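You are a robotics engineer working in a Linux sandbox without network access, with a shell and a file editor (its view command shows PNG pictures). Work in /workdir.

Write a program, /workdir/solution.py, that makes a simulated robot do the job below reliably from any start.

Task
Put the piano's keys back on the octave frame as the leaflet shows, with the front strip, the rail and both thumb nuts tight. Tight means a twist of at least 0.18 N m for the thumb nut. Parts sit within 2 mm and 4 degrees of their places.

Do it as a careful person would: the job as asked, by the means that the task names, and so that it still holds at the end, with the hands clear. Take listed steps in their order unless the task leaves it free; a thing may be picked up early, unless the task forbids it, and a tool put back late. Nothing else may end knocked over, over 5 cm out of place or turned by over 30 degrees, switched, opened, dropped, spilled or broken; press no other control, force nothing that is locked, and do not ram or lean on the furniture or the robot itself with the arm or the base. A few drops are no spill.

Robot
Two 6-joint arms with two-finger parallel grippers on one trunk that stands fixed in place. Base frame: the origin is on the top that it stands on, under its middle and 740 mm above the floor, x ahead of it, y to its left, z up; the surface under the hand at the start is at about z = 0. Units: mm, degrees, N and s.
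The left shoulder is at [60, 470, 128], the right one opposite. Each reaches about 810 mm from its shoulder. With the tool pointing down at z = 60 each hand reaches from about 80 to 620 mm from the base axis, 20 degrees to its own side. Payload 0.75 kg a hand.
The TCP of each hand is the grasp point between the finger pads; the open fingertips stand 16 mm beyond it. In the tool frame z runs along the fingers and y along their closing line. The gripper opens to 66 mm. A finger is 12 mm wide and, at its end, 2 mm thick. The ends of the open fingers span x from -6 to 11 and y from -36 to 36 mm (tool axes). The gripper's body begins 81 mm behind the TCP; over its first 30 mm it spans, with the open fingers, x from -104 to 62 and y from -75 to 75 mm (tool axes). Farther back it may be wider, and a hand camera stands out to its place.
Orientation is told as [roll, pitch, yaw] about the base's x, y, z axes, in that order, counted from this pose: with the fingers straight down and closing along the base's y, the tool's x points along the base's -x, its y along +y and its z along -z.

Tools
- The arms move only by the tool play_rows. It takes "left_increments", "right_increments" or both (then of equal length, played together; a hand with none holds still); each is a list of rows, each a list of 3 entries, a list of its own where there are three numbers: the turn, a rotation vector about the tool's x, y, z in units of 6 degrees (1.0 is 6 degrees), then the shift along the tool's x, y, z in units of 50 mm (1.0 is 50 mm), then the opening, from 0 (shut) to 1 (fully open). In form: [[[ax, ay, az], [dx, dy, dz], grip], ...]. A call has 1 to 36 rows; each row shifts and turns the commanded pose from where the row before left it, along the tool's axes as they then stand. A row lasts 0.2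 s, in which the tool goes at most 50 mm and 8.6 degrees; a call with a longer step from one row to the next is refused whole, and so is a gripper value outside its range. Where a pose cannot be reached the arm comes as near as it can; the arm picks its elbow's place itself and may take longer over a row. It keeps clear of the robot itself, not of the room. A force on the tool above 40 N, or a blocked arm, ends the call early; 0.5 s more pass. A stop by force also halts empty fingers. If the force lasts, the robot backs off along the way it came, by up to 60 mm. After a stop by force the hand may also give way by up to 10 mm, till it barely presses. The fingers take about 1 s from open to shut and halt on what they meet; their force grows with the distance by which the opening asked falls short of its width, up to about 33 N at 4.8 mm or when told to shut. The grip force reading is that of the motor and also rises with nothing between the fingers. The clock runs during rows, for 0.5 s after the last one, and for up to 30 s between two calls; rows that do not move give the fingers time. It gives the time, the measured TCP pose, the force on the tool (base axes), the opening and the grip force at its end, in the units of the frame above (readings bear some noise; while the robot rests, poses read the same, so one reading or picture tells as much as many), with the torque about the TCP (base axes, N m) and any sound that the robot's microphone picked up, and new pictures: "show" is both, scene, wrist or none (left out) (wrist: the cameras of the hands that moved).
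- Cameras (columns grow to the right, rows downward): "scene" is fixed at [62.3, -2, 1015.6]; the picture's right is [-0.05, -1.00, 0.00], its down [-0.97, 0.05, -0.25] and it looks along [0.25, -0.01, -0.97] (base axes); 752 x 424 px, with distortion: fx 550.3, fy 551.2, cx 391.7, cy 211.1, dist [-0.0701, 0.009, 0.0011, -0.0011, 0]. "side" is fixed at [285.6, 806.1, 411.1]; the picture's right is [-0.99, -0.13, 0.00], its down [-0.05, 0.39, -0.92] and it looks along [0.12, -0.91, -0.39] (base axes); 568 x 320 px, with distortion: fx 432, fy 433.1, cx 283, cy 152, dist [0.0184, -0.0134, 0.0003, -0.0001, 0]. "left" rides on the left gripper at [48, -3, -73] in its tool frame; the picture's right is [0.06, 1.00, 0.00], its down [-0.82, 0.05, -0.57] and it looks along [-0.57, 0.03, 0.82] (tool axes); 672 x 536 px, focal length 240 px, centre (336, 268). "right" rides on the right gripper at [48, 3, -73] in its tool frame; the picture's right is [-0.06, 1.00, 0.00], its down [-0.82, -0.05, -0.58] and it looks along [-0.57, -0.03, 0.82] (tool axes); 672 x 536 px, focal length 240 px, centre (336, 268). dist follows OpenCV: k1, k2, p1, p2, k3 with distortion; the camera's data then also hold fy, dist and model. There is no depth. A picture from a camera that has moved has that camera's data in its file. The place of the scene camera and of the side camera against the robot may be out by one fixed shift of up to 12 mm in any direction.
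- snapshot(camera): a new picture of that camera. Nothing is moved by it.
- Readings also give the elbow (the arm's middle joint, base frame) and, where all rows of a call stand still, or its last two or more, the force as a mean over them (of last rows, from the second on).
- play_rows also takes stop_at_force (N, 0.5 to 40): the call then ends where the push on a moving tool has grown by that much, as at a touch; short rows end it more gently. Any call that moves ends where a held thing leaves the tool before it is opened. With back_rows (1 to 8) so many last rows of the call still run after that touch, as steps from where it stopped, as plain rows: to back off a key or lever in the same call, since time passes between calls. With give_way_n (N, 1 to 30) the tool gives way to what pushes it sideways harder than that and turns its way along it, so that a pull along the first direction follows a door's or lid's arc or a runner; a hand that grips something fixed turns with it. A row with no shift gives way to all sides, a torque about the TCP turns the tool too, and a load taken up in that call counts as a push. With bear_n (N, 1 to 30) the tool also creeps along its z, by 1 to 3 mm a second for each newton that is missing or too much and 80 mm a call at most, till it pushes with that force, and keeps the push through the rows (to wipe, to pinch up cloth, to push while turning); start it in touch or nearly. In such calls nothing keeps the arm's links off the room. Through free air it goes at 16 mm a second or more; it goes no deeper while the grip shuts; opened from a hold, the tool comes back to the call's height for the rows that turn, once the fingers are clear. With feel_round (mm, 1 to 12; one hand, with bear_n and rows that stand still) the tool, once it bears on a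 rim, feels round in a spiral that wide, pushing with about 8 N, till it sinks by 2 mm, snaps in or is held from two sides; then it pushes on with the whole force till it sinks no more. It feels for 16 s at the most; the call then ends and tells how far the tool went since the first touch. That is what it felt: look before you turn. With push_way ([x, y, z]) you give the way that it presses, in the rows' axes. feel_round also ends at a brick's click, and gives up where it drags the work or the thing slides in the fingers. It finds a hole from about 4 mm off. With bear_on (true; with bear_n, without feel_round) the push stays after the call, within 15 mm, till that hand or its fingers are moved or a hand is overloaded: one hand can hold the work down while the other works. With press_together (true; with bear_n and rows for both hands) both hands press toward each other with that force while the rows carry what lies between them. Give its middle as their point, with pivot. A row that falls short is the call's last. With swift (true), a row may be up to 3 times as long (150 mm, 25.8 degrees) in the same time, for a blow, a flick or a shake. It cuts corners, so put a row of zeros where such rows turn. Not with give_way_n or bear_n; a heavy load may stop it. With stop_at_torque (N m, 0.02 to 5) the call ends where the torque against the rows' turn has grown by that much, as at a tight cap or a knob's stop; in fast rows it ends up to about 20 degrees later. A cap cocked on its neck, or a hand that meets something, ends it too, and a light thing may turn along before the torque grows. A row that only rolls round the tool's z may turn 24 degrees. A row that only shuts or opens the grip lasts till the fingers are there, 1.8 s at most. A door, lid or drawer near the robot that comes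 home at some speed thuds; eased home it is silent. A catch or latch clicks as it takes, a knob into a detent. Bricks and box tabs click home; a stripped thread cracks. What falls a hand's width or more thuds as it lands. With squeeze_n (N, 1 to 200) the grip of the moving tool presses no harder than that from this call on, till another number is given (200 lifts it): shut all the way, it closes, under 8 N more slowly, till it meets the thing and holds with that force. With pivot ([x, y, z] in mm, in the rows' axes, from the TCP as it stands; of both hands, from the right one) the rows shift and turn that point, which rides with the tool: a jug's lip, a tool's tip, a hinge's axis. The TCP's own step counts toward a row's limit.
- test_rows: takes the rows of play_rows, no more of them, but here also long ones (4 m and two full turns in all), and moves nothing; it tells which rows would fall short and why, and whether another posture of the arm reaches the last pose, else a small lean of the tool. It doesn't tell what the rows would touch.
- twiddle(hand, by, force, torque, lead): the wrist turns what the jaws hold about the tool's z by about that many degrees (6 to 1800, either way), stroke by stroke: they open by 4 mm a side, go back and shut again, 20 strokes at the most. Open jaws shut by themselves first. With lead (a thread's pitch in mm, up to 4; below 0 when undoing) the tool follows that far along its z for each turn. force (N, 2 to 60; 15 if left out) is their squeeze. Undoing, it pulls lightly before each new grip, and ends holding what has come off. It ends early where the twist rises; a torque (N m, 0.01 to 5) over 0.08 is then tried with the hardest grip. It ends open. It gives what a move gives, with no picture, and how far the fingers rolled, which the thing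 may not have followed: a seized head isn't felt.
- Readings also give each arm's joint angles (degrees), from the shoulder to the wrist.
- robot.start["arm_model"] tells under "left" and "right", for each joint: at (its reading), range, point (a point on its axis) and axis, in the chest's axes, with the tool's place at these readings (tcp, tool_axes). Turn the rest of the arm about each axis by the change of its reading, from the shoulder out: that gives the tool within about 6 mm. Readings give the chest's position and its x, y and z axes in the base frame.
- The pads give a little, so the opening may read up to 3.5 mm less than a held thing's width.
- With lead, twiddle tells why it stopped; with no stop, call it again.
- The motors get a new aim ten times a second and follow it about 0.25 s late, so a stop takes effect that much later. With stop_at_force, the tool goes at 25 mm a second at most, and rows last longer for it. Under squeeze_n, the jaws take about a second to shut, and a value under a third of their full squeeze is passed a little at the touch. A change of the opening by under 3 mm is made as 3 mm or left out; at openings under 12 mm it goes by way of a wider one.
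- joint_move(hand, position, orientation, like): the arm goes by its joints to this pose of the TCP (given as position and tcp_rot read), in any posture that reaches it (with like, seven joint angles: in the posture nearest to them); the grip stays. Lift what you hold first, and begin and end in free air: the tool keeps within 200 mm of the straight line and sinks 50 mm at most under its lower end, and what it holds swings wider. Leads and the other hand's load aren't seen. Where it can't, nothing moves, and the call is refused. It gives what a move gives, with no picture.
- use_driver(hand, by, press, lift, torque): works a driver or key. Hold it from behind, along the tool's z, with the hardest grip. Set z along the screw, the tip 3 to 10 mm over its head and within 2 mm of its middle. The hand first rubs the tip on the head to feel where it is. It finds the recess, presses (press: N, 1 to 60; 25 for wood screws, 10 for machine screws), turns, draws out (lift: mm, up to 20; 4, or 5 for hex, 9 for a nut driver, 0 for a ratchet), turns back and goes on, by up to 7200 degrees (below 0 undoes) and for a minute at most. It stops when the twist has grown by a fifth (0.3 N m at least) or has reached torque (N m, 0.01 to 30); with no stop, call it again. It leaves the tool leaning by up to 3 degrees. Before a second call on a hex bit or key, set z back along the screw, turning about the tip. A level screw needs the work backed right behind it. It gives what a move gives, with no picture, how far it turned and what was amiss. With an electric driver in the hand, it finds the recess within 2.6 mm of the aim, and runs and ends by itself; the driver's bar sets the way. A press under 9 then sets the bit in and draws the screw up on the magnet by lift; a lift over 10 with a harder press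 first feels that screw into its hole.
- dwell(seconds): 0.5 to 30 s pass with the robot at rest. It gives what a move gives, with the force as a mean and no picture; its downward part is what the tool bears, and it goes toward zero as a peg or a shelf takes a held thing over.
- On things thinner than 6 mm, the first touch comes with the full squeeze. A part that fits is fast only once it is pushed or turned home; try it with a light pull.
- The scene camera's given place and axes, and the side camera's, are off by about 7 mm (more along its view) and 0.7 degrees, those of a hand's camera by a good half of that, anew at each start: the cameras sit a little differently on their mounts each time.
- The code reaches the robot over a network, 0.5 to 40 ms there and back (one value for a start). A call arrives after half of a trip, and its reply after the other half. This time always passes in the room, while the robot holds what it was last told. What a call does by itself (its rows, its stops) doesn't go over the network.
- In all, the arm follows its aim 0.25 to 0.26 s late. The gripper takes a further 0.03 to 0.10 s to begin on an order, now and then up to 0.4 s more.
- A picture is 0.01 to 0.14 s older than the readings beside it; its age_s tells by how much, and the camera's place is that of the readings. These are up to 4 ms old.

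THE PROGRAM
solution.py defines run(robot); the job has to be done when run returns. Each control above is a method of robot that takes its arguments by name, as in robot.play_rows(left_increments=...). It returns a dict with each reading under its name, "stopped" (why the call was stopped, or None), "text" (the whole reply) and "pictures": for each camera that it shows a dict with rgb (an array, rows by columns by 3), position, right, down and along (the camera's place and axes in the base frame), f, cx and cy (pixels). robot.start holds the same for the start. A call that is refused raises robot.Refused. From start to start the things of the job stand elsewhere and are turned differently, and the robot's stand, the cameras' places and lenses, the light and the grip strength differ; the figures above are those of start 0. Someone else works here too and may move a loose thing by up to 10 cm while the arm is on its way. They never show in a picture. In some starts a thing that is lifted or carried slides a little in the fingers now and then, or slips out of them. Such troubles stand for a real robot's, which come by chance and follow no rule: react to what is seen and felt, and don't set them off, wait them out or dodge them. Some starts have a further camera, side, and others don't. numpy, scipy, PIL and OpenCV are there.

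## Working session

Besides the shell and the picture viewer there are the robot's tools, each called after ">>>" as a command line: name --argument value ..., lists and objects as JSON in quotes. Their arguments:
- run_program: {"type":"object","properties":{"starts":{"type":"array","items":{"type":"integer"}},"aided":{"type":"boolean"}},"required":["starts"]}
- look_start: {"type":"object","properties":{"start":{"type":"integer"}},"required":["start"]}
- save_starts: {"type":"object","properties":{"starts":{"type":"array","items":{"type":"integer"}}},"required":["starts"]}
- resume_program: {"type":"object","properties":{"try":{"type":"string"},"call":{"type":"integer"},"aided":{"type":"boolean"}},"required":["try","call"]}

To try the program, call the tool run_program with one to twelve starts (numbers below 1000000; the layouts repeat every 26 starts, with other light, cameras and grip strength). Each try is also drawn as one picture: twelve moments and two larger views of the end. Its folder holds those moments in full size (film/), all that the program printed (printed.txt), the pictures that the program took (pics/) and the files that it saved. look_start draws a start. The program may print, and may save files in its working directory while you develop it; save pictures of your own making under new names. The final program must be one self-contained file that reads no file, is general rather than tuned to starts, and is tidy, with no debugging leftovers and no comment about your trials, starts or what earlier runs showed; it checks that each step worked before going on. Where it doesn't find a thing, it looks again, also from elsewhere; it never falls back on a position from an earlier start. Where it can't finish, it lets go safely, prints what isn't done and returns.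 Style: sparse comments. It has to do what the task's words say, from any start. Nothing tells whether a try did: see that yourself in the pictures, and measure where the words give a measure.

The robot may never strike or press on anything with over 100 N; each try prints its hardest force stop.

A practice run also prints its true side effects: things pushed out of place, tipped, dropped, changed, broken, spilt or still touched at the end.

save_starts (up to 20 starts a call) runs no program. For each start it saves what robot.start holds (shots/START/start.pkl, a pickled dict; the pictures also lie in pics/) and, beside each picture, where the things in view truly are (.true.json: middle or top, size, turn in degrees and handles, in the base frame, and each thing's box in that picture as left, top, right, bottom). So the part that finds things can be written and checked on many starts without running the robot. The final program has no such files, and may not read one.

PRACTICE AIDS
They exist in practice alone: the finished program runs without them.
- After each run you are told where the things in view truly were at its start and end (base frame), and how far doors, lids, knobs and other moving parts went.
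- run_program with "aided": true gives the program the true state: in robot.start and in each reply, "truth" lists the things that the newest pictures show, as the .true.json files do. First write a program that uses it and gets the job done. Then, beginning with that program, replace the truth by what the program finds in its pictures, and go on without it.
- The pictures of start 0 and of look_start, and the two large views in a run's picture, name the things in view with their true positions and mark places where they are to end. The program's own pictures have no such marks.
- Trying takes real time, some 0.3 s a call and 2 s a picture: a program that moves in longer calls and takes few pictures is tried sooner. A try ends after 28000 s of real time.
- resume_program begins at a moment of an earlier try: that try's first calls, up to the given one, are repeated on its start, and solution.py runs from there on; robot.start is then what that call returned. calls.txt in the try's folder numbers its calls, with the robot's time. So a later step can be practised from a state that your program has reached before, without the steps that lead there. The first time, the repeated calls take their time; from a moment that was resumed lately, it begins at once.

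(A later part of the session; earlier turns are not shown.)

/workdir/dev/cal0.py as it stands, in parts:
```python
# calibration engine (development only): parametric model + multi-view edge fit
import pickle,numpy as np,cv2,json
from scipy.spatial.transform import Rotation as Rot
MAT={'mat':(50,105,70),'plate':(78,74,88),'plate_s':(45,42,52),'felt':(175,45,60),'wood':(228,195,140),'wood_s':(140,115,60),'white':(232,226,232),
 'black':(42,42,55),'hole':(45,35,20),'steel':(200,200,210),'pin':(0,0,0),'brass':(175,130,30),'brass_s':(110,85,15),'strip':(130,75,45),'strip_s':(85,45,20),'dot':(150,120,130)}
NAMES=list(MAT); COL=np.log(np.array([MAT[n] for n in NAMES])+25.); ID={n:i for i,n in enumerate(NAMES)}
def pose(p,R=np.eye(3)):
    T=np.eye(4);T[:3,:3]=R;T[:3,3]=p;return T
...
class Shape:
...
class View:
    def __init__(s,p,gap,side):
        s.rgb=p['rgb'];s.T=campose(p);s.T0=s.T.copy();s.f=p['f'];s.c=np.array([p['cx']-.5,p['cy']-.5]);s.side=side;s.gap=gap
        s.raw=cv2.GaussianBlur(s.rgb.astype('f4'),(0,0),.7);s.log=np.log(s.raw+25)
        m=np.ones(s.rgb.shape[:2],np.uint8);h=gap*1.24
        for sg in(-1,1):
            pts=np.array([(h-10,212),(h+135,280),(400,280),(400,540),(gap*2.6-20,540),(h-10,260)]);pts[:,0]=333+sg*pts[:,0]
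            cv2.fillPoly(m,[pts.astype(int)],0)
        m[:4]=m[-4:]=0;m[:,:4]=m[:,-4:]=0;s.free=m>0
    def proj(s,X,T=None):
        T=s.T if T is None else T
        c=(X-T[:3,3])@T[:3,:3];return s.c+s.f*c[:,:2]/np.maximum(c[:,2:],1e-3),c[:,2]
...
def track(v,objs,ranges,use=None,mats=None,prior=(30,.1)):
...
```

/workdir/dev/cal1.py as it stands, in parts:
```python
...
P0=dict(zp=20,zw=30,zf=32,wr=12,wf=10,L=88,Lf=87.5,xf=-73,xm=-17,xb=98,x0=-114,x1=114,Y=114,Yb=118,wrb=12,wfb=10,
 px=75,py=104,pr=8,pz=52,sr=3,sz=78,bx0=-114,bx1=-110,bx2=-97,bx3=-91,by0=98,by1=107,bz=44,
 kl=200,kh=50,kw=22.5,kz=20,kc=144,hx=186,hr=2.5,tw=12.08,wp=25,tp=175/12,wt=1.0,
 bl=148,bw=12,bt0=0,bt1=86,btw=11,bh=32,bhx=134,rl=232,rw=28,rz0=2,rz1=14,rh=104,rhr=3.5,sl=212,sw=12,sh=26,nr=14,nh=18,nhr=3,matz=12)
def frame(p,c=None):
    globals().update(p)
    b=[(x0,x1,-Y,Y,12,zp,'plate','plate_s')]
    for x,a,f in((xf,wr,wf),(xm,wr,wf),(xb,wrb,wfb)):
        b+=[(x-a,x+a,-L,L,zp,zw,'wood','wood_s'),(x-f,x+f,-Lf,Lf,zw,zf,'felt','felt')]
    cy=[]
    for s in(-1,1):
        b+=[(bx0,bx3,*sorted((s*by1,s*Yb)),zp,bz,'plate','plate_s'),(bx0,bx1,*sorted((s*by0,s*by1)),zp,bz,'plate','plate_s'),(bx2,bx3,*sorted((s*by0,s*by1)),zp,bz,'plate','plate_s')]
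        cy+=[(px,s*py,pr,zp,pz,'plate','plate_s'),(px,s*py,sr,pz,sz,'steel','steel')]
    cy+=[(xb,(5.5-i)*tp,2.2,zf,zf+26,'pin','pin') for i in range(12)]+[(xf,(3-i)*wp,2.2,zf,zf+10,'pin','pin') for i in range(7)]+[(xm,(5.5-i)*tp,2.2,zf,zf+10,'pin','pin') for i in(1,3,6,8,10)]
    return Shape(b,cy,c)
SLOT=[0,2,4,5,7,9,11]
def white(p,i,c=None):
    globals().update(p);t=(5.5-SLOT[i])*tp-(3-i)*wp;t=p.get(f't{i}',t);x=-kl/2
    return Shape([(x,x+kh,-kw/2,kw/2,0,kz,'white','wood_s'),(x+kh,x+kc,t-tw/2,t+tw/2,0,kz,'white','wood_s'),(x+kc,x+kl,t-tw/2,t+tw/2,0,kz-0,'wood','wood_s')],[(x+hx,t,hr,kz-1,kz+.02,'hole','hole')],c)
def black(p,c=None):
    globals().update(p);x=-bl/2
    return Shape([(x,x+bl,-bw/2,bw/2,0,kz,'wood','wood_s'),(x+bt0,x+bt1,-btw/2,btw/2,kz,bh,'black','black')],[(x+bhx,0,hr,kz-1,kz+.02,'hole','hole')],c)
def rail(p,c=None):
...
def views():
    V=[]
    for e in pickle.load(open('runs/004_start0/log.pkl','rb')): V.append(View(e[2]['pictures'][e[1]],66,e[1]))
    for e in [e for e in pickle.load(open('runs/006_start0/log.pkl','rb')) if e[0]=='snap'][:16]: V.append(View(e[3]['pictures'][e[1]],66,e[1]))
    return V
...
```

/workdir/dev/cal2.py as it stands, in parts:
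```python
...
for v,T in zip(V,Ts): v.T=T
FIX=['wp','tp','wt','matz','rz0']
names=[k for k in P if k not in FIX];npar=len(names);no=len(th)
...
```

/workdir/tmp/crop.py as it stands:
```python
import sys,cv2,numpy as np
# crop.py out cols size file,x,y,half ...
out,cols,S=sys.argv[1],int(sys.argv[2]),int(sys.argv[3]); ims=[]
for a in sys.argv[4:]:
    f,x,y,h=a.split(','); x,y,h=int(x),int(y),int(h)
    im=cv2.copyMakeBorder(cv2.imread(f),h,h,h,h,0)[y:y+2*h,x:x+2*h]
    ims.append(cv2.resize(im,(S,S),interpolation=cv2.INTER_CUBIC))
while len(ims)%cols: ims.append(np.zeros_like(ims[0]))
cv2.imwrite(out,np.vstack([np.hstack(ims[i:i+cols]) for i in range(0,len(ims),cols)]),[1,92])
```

View /workdir/tmp/a.jpg

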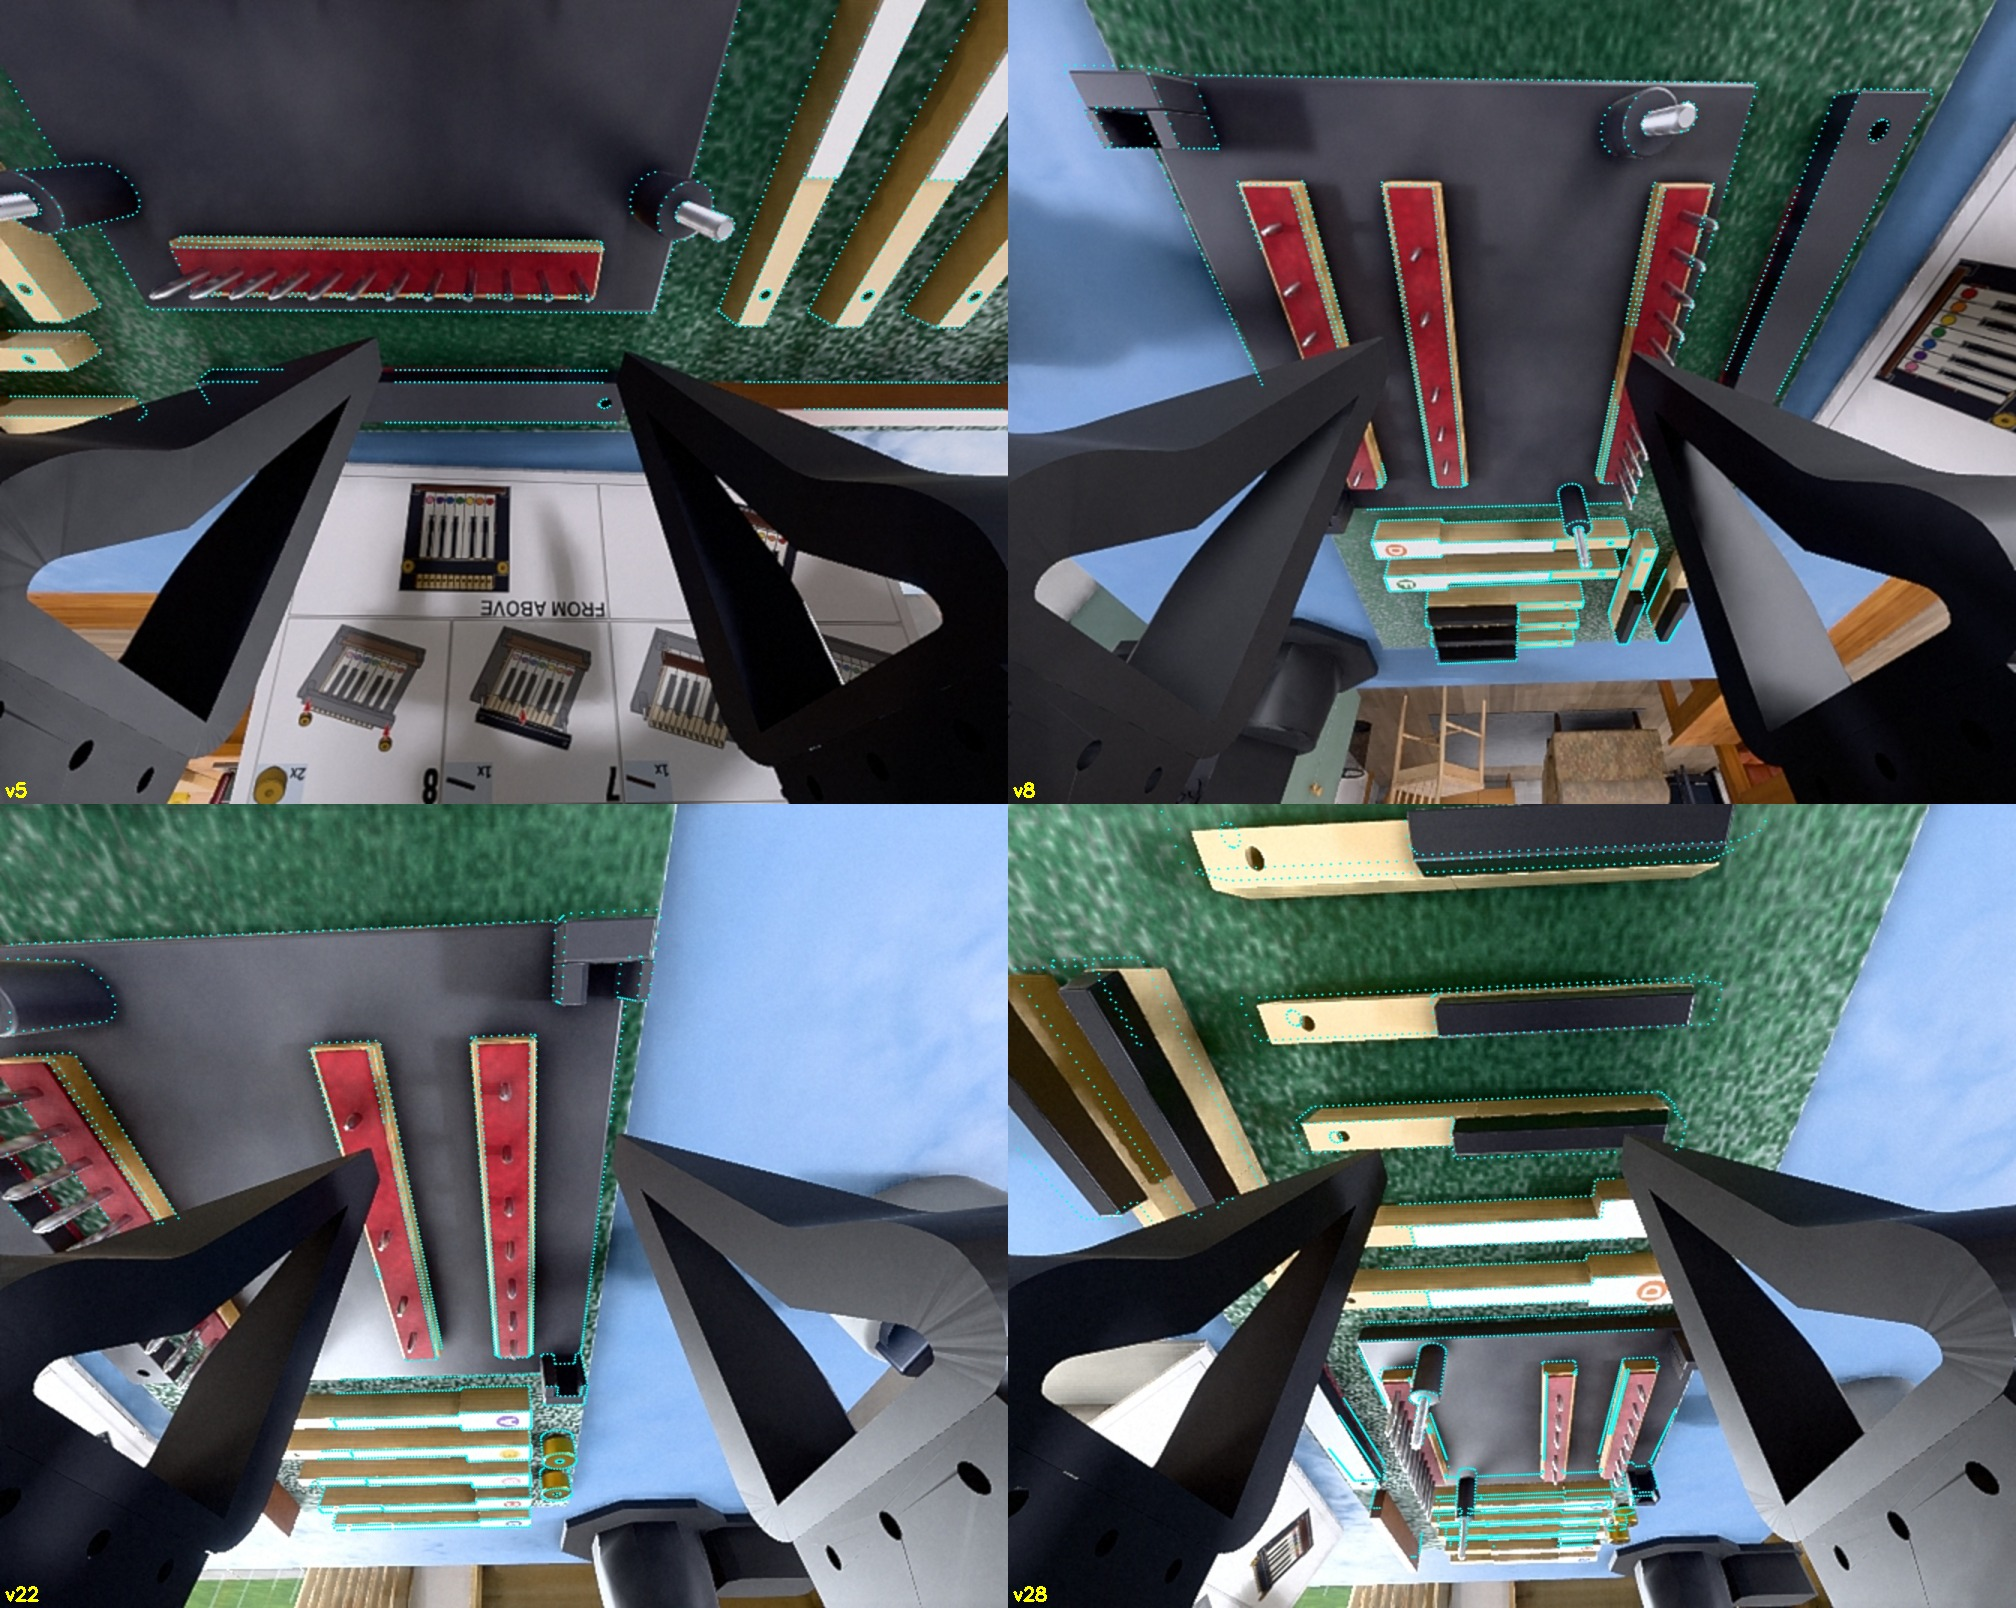

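```bash
cd /workdir; P=runs/006_start0/pics; Q=runs/004_start0/pics; S=runs/007_start0/pics; python3 tmp/crop.py tmp/a.jpg 4 480 $P/070_right.png,70,70,70 $P/015_right.png,100,90,90 $Q/013_left.png,520,130,50 $P/034_right.png,440,30,45 $P/039_right.png,120,225,50 $S/069_right.png,300,150,130 $Q/027_left.png,185,75,45 $S/020_right.png,335,105,35
```

```text
(no output)
```

View /workdir/tmp/a.jpg

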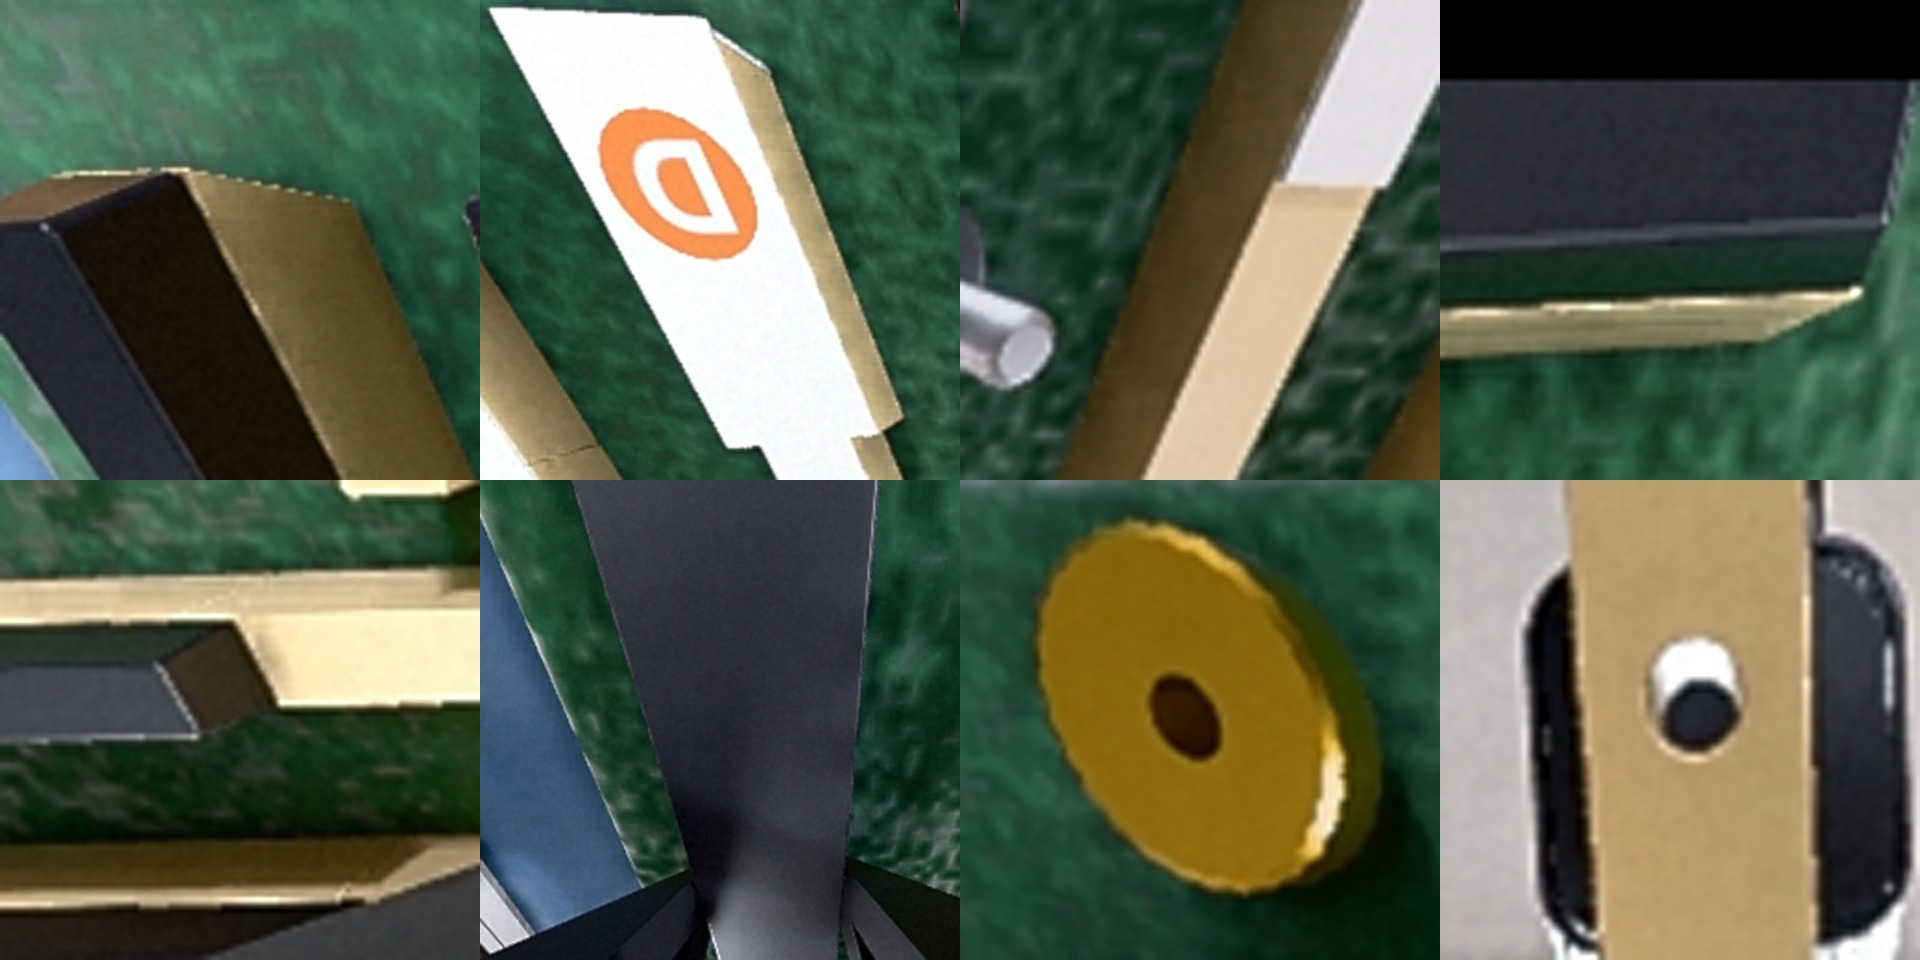

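```bash
cd /workdir; python3 - <<'E'
s=open('dev/cal1.py').read()
s=s.replace("""Shape([(x,x+kh,-kw/2,kw/2,0,kz,'white','wood_s'),(x+kh,x+kc,t-tw/2,t+tw/2,0,kz,'white','wood_s'),(x+kc,x+kl,t-tw/2,t+tw/2,0,kz-0,'wood','wood_s')],[(x+hx,t,hr,kz-1,kz+.02,'hole','hole')],c)""",
"""Shape([(x+kf,x+kh,-kw/2,kw/2,0,kb,'wood','wood_s'),(x+kh,x+kl,t-tw/2,t+tw/2,0,kb,'wood','wood_s'),(x,x+kh,-kw/2,kw/2,kb,kz,'white','white_s'),(x+kh,x+kc,t-tw/2,t+tw/2,kb,kz,'white','white_s')],[(x+hx,t,hr,kb-1,kb+.02,'hole','hole')],c)""")
s=s.replace("bw/2,0,kz,'wood'","bw/2,0,kb,'wood'").replace("btw/2,kz,bh","btw/2,kb,bh").replace("(x+bhx,0,hr,kz-1,kz+.02","(x+bhx,0,hr,kb-1,kb+.02").replace("kl=200,","kl=200,kb=18,kf=1,")
open('dev/cal1.py','w').write(s)
s=open('dev/cal0.py').read()
s=s.replace("'white':(232,226,232),","'white':(232,226,232),'white_s':(150,150,150),").replace("s.c=np.array([p['cx']-.5,p['cy']-.5])","s.c=np.array([p['cx']-.5,p['cy']])")
s=s.replace("s.log=np.log(s.raw+25)","s.log=np.log(s.raw+25);s.raw=cv2.GaussianBlur((s.rgb.astype('f4')/255)**float(os.environ.get('GAM',1)),(0,0),.7)").replace("import pickle,","import os,pickle,")
open('dev/cal0.py','w').write(s)
s=open('dev/cal2.py').read()
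s=s.replace("FIX=[","""if os.environ.get('RE'):
    objs=[(f(P),T) for n,f,T in th]
    for i,v in enumerate(V):
        q=track(v,objs,[3]);T=v.T.copy()
        if q[0]<.68:
            v.T=pose([0,0,0])@v.T0;v.T[:3,:3]=Rot.from_rotvec([-1,.8,2.4] if v.side=='right' else [0,-2.5,-2],degrees=True).as_matrix()@v.T[:3,:3]
            q2=track(v,objs,[16,10,6,4,3]);print(i,q,q2)
            if q2[0]<q[0]: v.T=T
FIX=[""")
open('dev/cal2.py','w').write(s)
E
RE=1 GAM=2.2 python3 dev/cal2.py "[5,4,3,2.5,2.5]" kz=20 | grep -v '^octave'; GAM=1.5 python3 dev/cal2.py "[2.5,2.5]"| grep -v '^octave'; GAM=2.2 python3 dev/cal2.py "[2.5,2.5]" | tail -3
```

```text
10 (np.float64(0.6441131881575883), 1228) (np.float64(0.6529164300617962), 1256)
12 (np.float64(0.5714554277584555), 609) (np.float64(0.8827851898062143), 794)
27 (np.float64(0.638550628484114), 2204) (np.float64(0.8571321747147569), 2544)
28 (np.float64(0.5193152068806072), 1882) (np.float64(0.8247238196266481), 2309)
intr [ 3.326e-01  8.790e-02  4.597e-01 -1.000e-04]
5 58037 inl 0.8160475637039468 med 0.25638050055945827
intr [ 2.953e-01  1.309e-01  3.667e-01 -1.000e-04]
4 54261 inl 0.8388590540621528 med 0.23043324110724556
intr [ 2.947e-01  7.600e-02  4.165e-01 -1.000e-04]
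3 56229 inl 0.8360706681479061 med 0.2381925314565106
intr [ 2.381e-01  8.950e-02  3.432e-01 -1.000e-04]
2.5 55332 inl 0.8494897802276098 med 0.22773032197378687
intr [ 2.352e-01  7.260e-02  3.649e-01 -1.000e-04]
2.5 55726 inl 0.8433261030553539 med 0.2300077850154716
zp=26.14(0.06) zw=33.75(0.07) zf=35.86(0.08) wr=11.04(0.02) wf=8.79(0.02) L=85.87(0.06) Lf=84.94(0.07) xf=-71.41(0.08) xm=-16.43(0.07) xb=93.49(0.06) x0=-113.22(0.09) x1=114.01(0.05) Y=117.38(0.04) Yb=116.52(0.13) wrb=11.00(0.03) wfb=8.77(0.03) px=66.54(0.07) py=103.88(0.06) pr=8.73(0.04) pz=56.96(0.12) sr=2.98(0.05) sz=81.49(0.21) bx0=-113.27(0.11) bx1=-110.07(0.13) bx2=-96.03(0.18) bx3=-88.38(0.11) by0=96.42(0.09) by1=106.97(0.12) bz=47.66(0.12) kl=201.33(0.09) kb=18.26(0.03) kf=0.47(0.07) kh=51.55(0.07) kw=22.55(0.04) kz=19.72(0.04) kc=141.32(0.09) hx=186.20(0.08) hr=2.39(0.03) tw=12.83(0.03) bl=148.32(0.12) bw=12.33(0.04) bt0=1.42(0.26) bt1=86.19(0.14) btw=10.69(0.14) bh=30.97(0.09) bhx=133.36(0.11) rl=232.02(0.19) rw=28.08(0.08) rz1=13.99(0.09) rh=103.76(0.13) rhr=3.46(0.09) sl=211.92(0.27) sw=11.36(0.12) sh=25.62(0.12) nr=13.90(0.07) nh=17.35(0.14) nhr=3.15(0.11) t0=4.98(0.10) t1=0.04(0.07) t2=-4.50(0.08) t3=4.96(0.06) t4=1.87(0.14) t5=-1.48(0.07) t6=-4.86(0.10)
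intr [ 1.605e-01  9.050e-02  2.788e-01 -1.000e-04]
2.5 55559 inl 0.8526952594480016 med 0.21364274483426293
intr [ 2.092e-01  8.080e-02  3.236e-01 -1.000e-04]
2.5 56144 inl 0.8480475449564252 med 0.21558396111201789
zp=26.18(0.06) zw=33.82(0.07) zf=35.90(0.08) wr=11.05(0.02) wf=8.77(0.02) L=85.90(0.06) Lf=84.98(0.08) xf=-71.42(0.07) xm=-16.44(0.07) xb=93.48(0.06) x0=-113.28(0.09) x1=114.01(0.05) Y=117.42(0.04) Yb=116.52(0.13) wrb=11.00(0.03) wfb=8.74(0.03) px=66.54(0.07) py=103.91(0.06) pr=8.69(0.04) pz=57.01(0.11) sr=3.02(0.05) sz=81.53(0.21) bx0=-113.28(0.11) bx1=-110.06(0.13) bx2=-96.03(0.18) bx3=-88.36(0.11) by0=96.42(0.09) by1=106.92(0.12) bz=47.67(0.12) kl=201.39(0.09) kb=18.29(0.03) kf=0.46(0.07) kh=51.63(0.07) kw=22.65(0.04) kz=19.77(0.03) kc=141.38(0.09) hx=186.24(0.08) hr=2.34(0.03) tw=12.90(0.03) bl=148.37(0.12) bw=12.38(0.04) bt0=1.42(0.26) bt1=86.12(0.14) btw=10.78(0.11) bh=30.94(0.09) bhx=133.40(0.11) rl=232.03(0.19) rw=28.16(0.07) rz1=13.99(0.08) rh=103.75(0.12) rhr=3.38(0.09) sl=211.89(0.27) sw=11.47(0.12) sh=25.65(0.12) nr=13.94(0.07) nh=17.33(0.14) nhr=3.02(0.11) t0=5.02(0.10) t1=0.06(0.07) t2=-4.53(0.08) t3=4.97(0.06) t4=1.83(0.13) t5=-1.50(0.07) t6=-4.88(0.10)
2.5 55725 inl 0.8440595305190622 med 0.22903110366330554
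zp=26.16(0.06) zw=33.75(0.07) zf=35.88(0.08) wr=11.04(0.02) wf=8.79(0.02) L=85.88(0.06) Lf=84.94(0.07) xf=-71.40(0.08) xm=-16.42(0.07) xb=93.50(0.06) x0=-113.25(0.09) x1=114.01(0.05) Y=117.38(0.04) Yb=116.54(0.13) wrb=10.99(0.03) wfb=8.76(0.03) px=66.55(0.07) py=103.87(0.06) pr=8.74(0.05) pz=56.96(0.12) sr=2.99(0.05) sz=81.50(0.21) bx0=-113.25(0.11) bx1=-110.05(0.13) bx2=-96.01(0.18) bx3=-88.35(0.11) by0=96.39(0.09) by1=106.98(0.12) bz=47.69(0.12) kl=201.32(0.09) kb=18.25(0.03) kf=0.47(0.07) kh=51.57(0.07) kw=22.55(0.04) kz=19.72(0.04) kc=141.32(0.09) hx=186.20(0.08) hr=2.38(0.03) tw=12.83(0.03) bl=148.32(0.12) bw=12.34(0.04) bt0=1.46(0.27) bt1=86.18(0.14) btw=10.50(0.15) bh=31.05(0.10) bhx=133.36(0.11) rl=232.04(0.19) rw=28.07(0.08) rz1=14.00(0.09) rh=103.75(0.12) rhr=3.45(0.09) sl=211.92(0.27) sw=11.37(0.12) sh=25.63(0.12) nr=13.92(0.07) nh=17.36(0.14) nhr=3.13(0.11) t0=4.98(0.09) t1=0.04(0.07) t2=-4.51(0.08) t3=4.96(0.06) t4=1.87(0.14) t5=-1.49(0.07) t6=-4.85(0.10)
octave frame [302.03 -34.21] 1.34; red-dot key [312.15 280.98] 1.26; black piano key [ 327.16 -291.91] 1.39; orange-dot key [ 323.7  -193.96] 1.37; black piano key [ 328.07 -333.94] 1.36; yellow-dot key [314.89 180.99] 1.21; green-dot key [ 324.84 -243.95] 1.44; black piano key [ 329.06 -375.97] 1.33; blue-dot key [311.06 330.99] 1.32; black piano key [ 446.05 -275.08] 91.28; purple-dot key [315.98 131.05] 1.22; black piano key [ 488.05 -274.04] 91.35; pink-dot key [313.84 231.02] 1.24; front strip [464.09 234.03] 1.37; key rail [469.99 -29.98] 1.34; thumb nut [188.03 262.99] 1.0; nut2 [190.25 197.88] -0.0; 
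```

```bash
cd /workdir; cat > dev/cal3.py <<'E'
import sys;sys.path.insert(0,'dev')
from cal1 import *
V=views();P,Ts,To=pickle.load(open('tmp/ba.pkl','rb'));F=To[0]
ty=[84-14.4*(i+.5) for i in range(5)]+[12-96/7*(i+.5) for i in range(7)]
pins=[(93.5,y,int(sys.argv[1])) for y in ty]+[(-71.5,72-24*i,int(sys.argv[2])) for i in range(7)]+[(-16.5,ty[i],int(sys.argv[2])) for i in(1,3,6,8,10)]
out=[]
for vi,(u0,v0,w,h) in [(5,(90,140,330,80)),(3,(80,130,330,80)),(4,(100,80,330,80)),(22,(0,170,165,120))]:
    v=V[vi];v.T=Ts[vi];S=5 if w>200 else 5
    im=cv2.resize(v.rgb[v0:v0+h,u0:u0+w,::-1],None,fx=S,fy=S,interpolation=cv2.INTER_CUBIC)
    for x,y,hh in pins:
        X=np.array([[x,y,36],[x,y,36+hh]])@F[:3,:3].T+F[:3,3];uv=(v.proj(X)[0]-[u0,v0]+.5)*S
        for q in uv: cv2.circle(im,tuple(np.round(q).astype(int)),2,(0,255,0),-1)
    out.append(cv2.copyMakeBorder(im,0,0,0,1650-im.shape[1],0))
cv2.imwrite('tmp/a.jpg',np.vstack(out))
E
python3 dev/cal3.py 24 10
```

```text
(no output)
```

View /workdir/tmp/a.jpg

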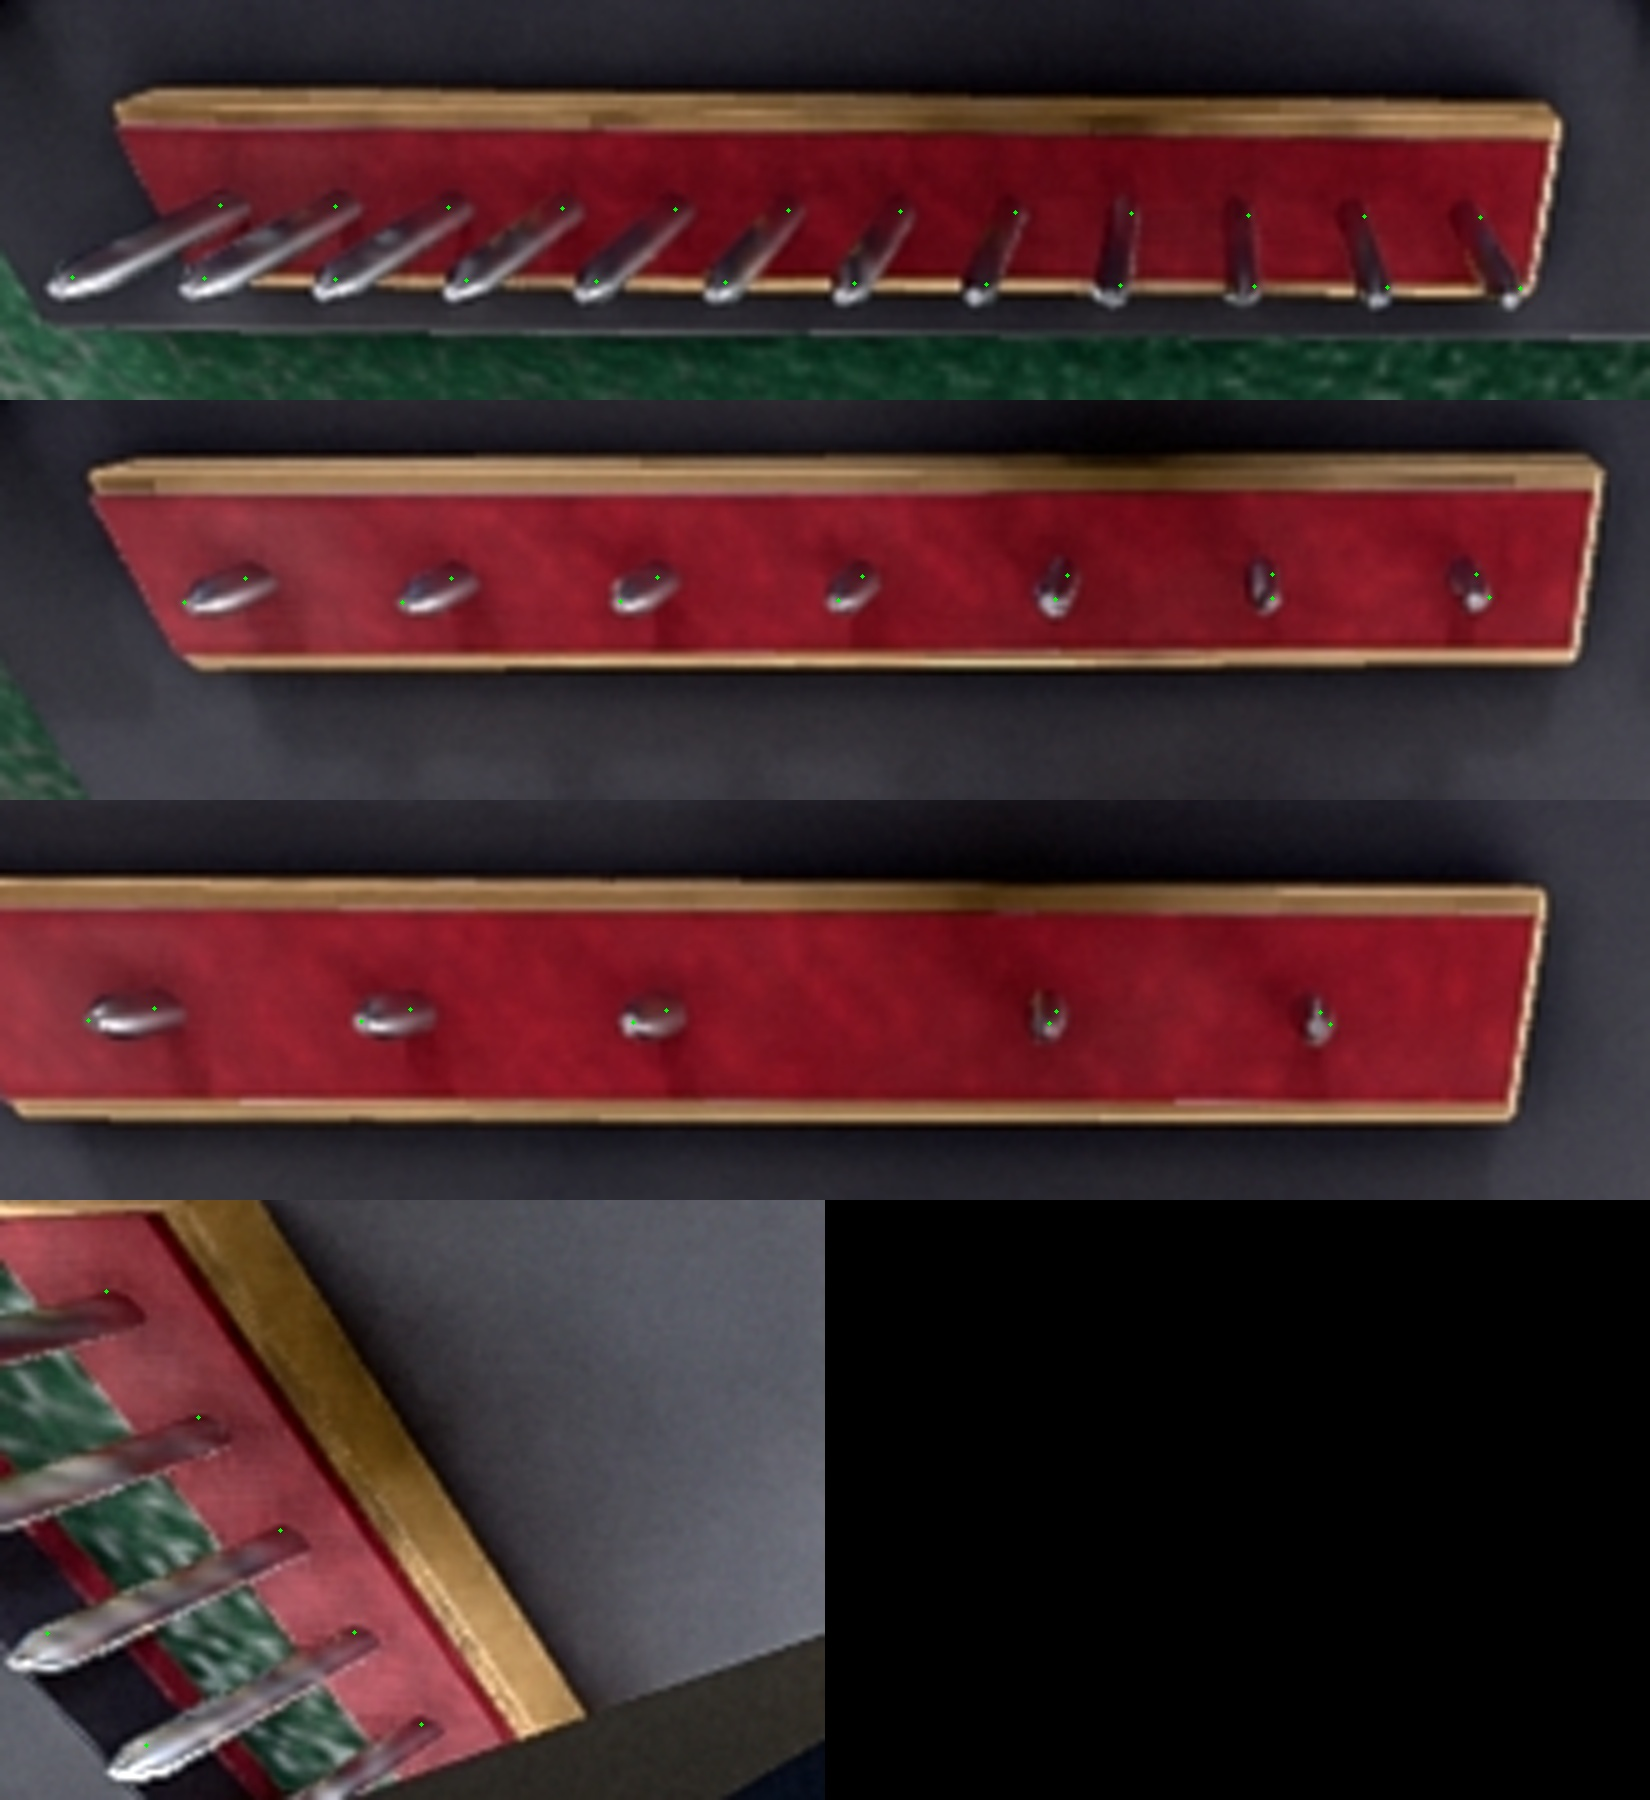

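```bash
cd /workdir; python3 - <<'E'
s=open('dev/cal1.py').read()
a=s.index("    cy+=[(xb,(5.5-i)*tp");b=s.index("    return Shape(b,cy,c)")
s=s[:a]+"""    for x,y,h in [(pxb,p[f'yb{i}'],hb) for i in range(12)]+[(pxf,p[f'yf{i}'],hf) for i in range(7)]+[(pxm,p[f'ym{i}'],hf) for i in(1,3,6,8,10)]:
        cy+=[(x,y,rp,zf,zf+h-3,'pin2','pin2'),(x,y,1.2,zf+h-3,zf+h,'pin','pin')]
"""+s[b:]
s=s.replace("def frame(p","""W=23.7;TY=[3.5*W-.6*W*(i+.5) for i in range(5)]+[.5*W-W*4/7*(i+.5) for i in range(7)]
P0.update({f'yb{i}':TY[i] for i in range(12)});P0.update({f'ym{i}':TY[i] for i in(1,3,6,8,10)});P0.update({f'yf{i}':(3-i)*W for i in range(7)});P0.update(pxb=93.5,pxf=-71.5,pxm=-16.5,hb=26,hf=10,rp=2,tw2=12.4)
def frame(p""")
s=s.replace("t=p.get(f't{i}',t);x=-kl/2","t=p.get(f't{i}',t);x=-kl/2;tw=p['tw'] if i<3 else p['tw2']")
open('dev/cal1.py','w').write(s)
s=open('dev/cal0.py').read()
s=s.replace("'pin':(0,0,0),","'pin':(0,0,0),'pin2':(100,70,80),")
open('dev/cal0.py','w').write(s)
s=open('dev/cal2.py').read()
s=s.replace("FIX=['wp',","FIX=['hb','hf','wp',")
open('dev/cal2.py','w').write(s)
E
GAM=1.5 python3 dev/cal2.py "[3,2.5,2.5,2]" | tail -3 | grep -v ^octave; python3 -c "
W=23.7;print([round(3.5*W-.6*W*(i+.5),2) for i in range(5)]+[round(.5*W-W*4/7*(i+.5),2) for i in range(7)])"
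```

```text
2 62560 inl 0.8441749045304822 med 0.18979419257333366
zp=26.22(0.05) zw=33.79(0.07) zf=36.14(0.07) wr=11.05(0.02) wf=8.74(0.02) L=85.94(0.06) Lf=84.70(0.06) xf=-71.35(0.07) xm=-16.39(0.07) xb=93.49(0.06) x0=-113.23(0.09) x1=114.00(0.05) Y=117.48(0.04) Yb=116.57(0.13) wrb=10.99(0.02) wfb=8.67(0.03) px=66.55(0.07) py=103.93(0.06) pr=8.69(0.04) pz=57.01(0.11) sr=3.04(0.05) sz=81.52(0.20) bx0=-113.22(0.11) bx1=-109.99(0.13) bx2=-95.96(0.18) bx3=-88.28(0.11) by0=96.42(0.08) by1=106.90(0.12) bz=47.68(0.13) kl=201.37(0.09) kb=18.23(0.03) kf=0.49(0.07) kh=51.64(0.07) kw=22.64(0.04) kz=19.75(0.03) kc=141.38(0.09) hx=186.23(0.08) hr=2.34(0.03) tw=13.29(0.03) bl=148.38(0.12) bw=12.39(0.04) bt0=1.51(0.26) bt1=86.17(0.14) btw=10.59(0.13) bh=30.99(0.09) bhx=133.40(0.11) rl=232.03(0.19) rw=28.13(0.07) rz1=13.93(0.08) rh=103.84(0.12) rhr=3.38(0.09) sl=211.91(0.27) sw=11.50(0.12) sh=25.66(0.12) nr=13.94(0.08) nh=17.35(0.15) nhr=3.03(0.11) yb0=75.13(0.17) yb1=61.04(0.15) yb2=47.06(0.15) yb3=33.04(0.15) yb4=18.83(0.13) yb5=5.08(0.15) yb6=-8.30(0.12) yb7=-21.80(0.12) yb8=-35.04(0.12) yb9=-48.38(0.11) yb10=-61.94(0.11) yb11=-75.39(0.11) ym1=61.06(0.28) ym3=32.86(0.27) ym6=-8.39(0.18) ym8=-35.26(0.18) ym10=-62.33(0.16) yf0=70.51(0.19) yf1=47.12(0.24) yf2=23.43(0.21) yf3=0.02(0.20) yf4=-23.46(0.20) yf5=-47.01(0.16) yf6=-70.71(0.18) pxb=93.51(0.06) pxf=-71.36(0.09) pxm=-16.42(0.09) rp=1.93(0.02) tw2=12.62(0.03) t0=4.76(0.09) t1=0.01(0.06) t2=-4.64(0.07) t3=5.04(0.06) t4=1.65(0.12) t5=-1.61(0.06) t6=-4.97(0.09)
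[75.84, 61.62, 47.4, 33.18, 18.96, 5.08, -8.46, -22.01, -35.55, -49.09, -62.64, -76.18]
```

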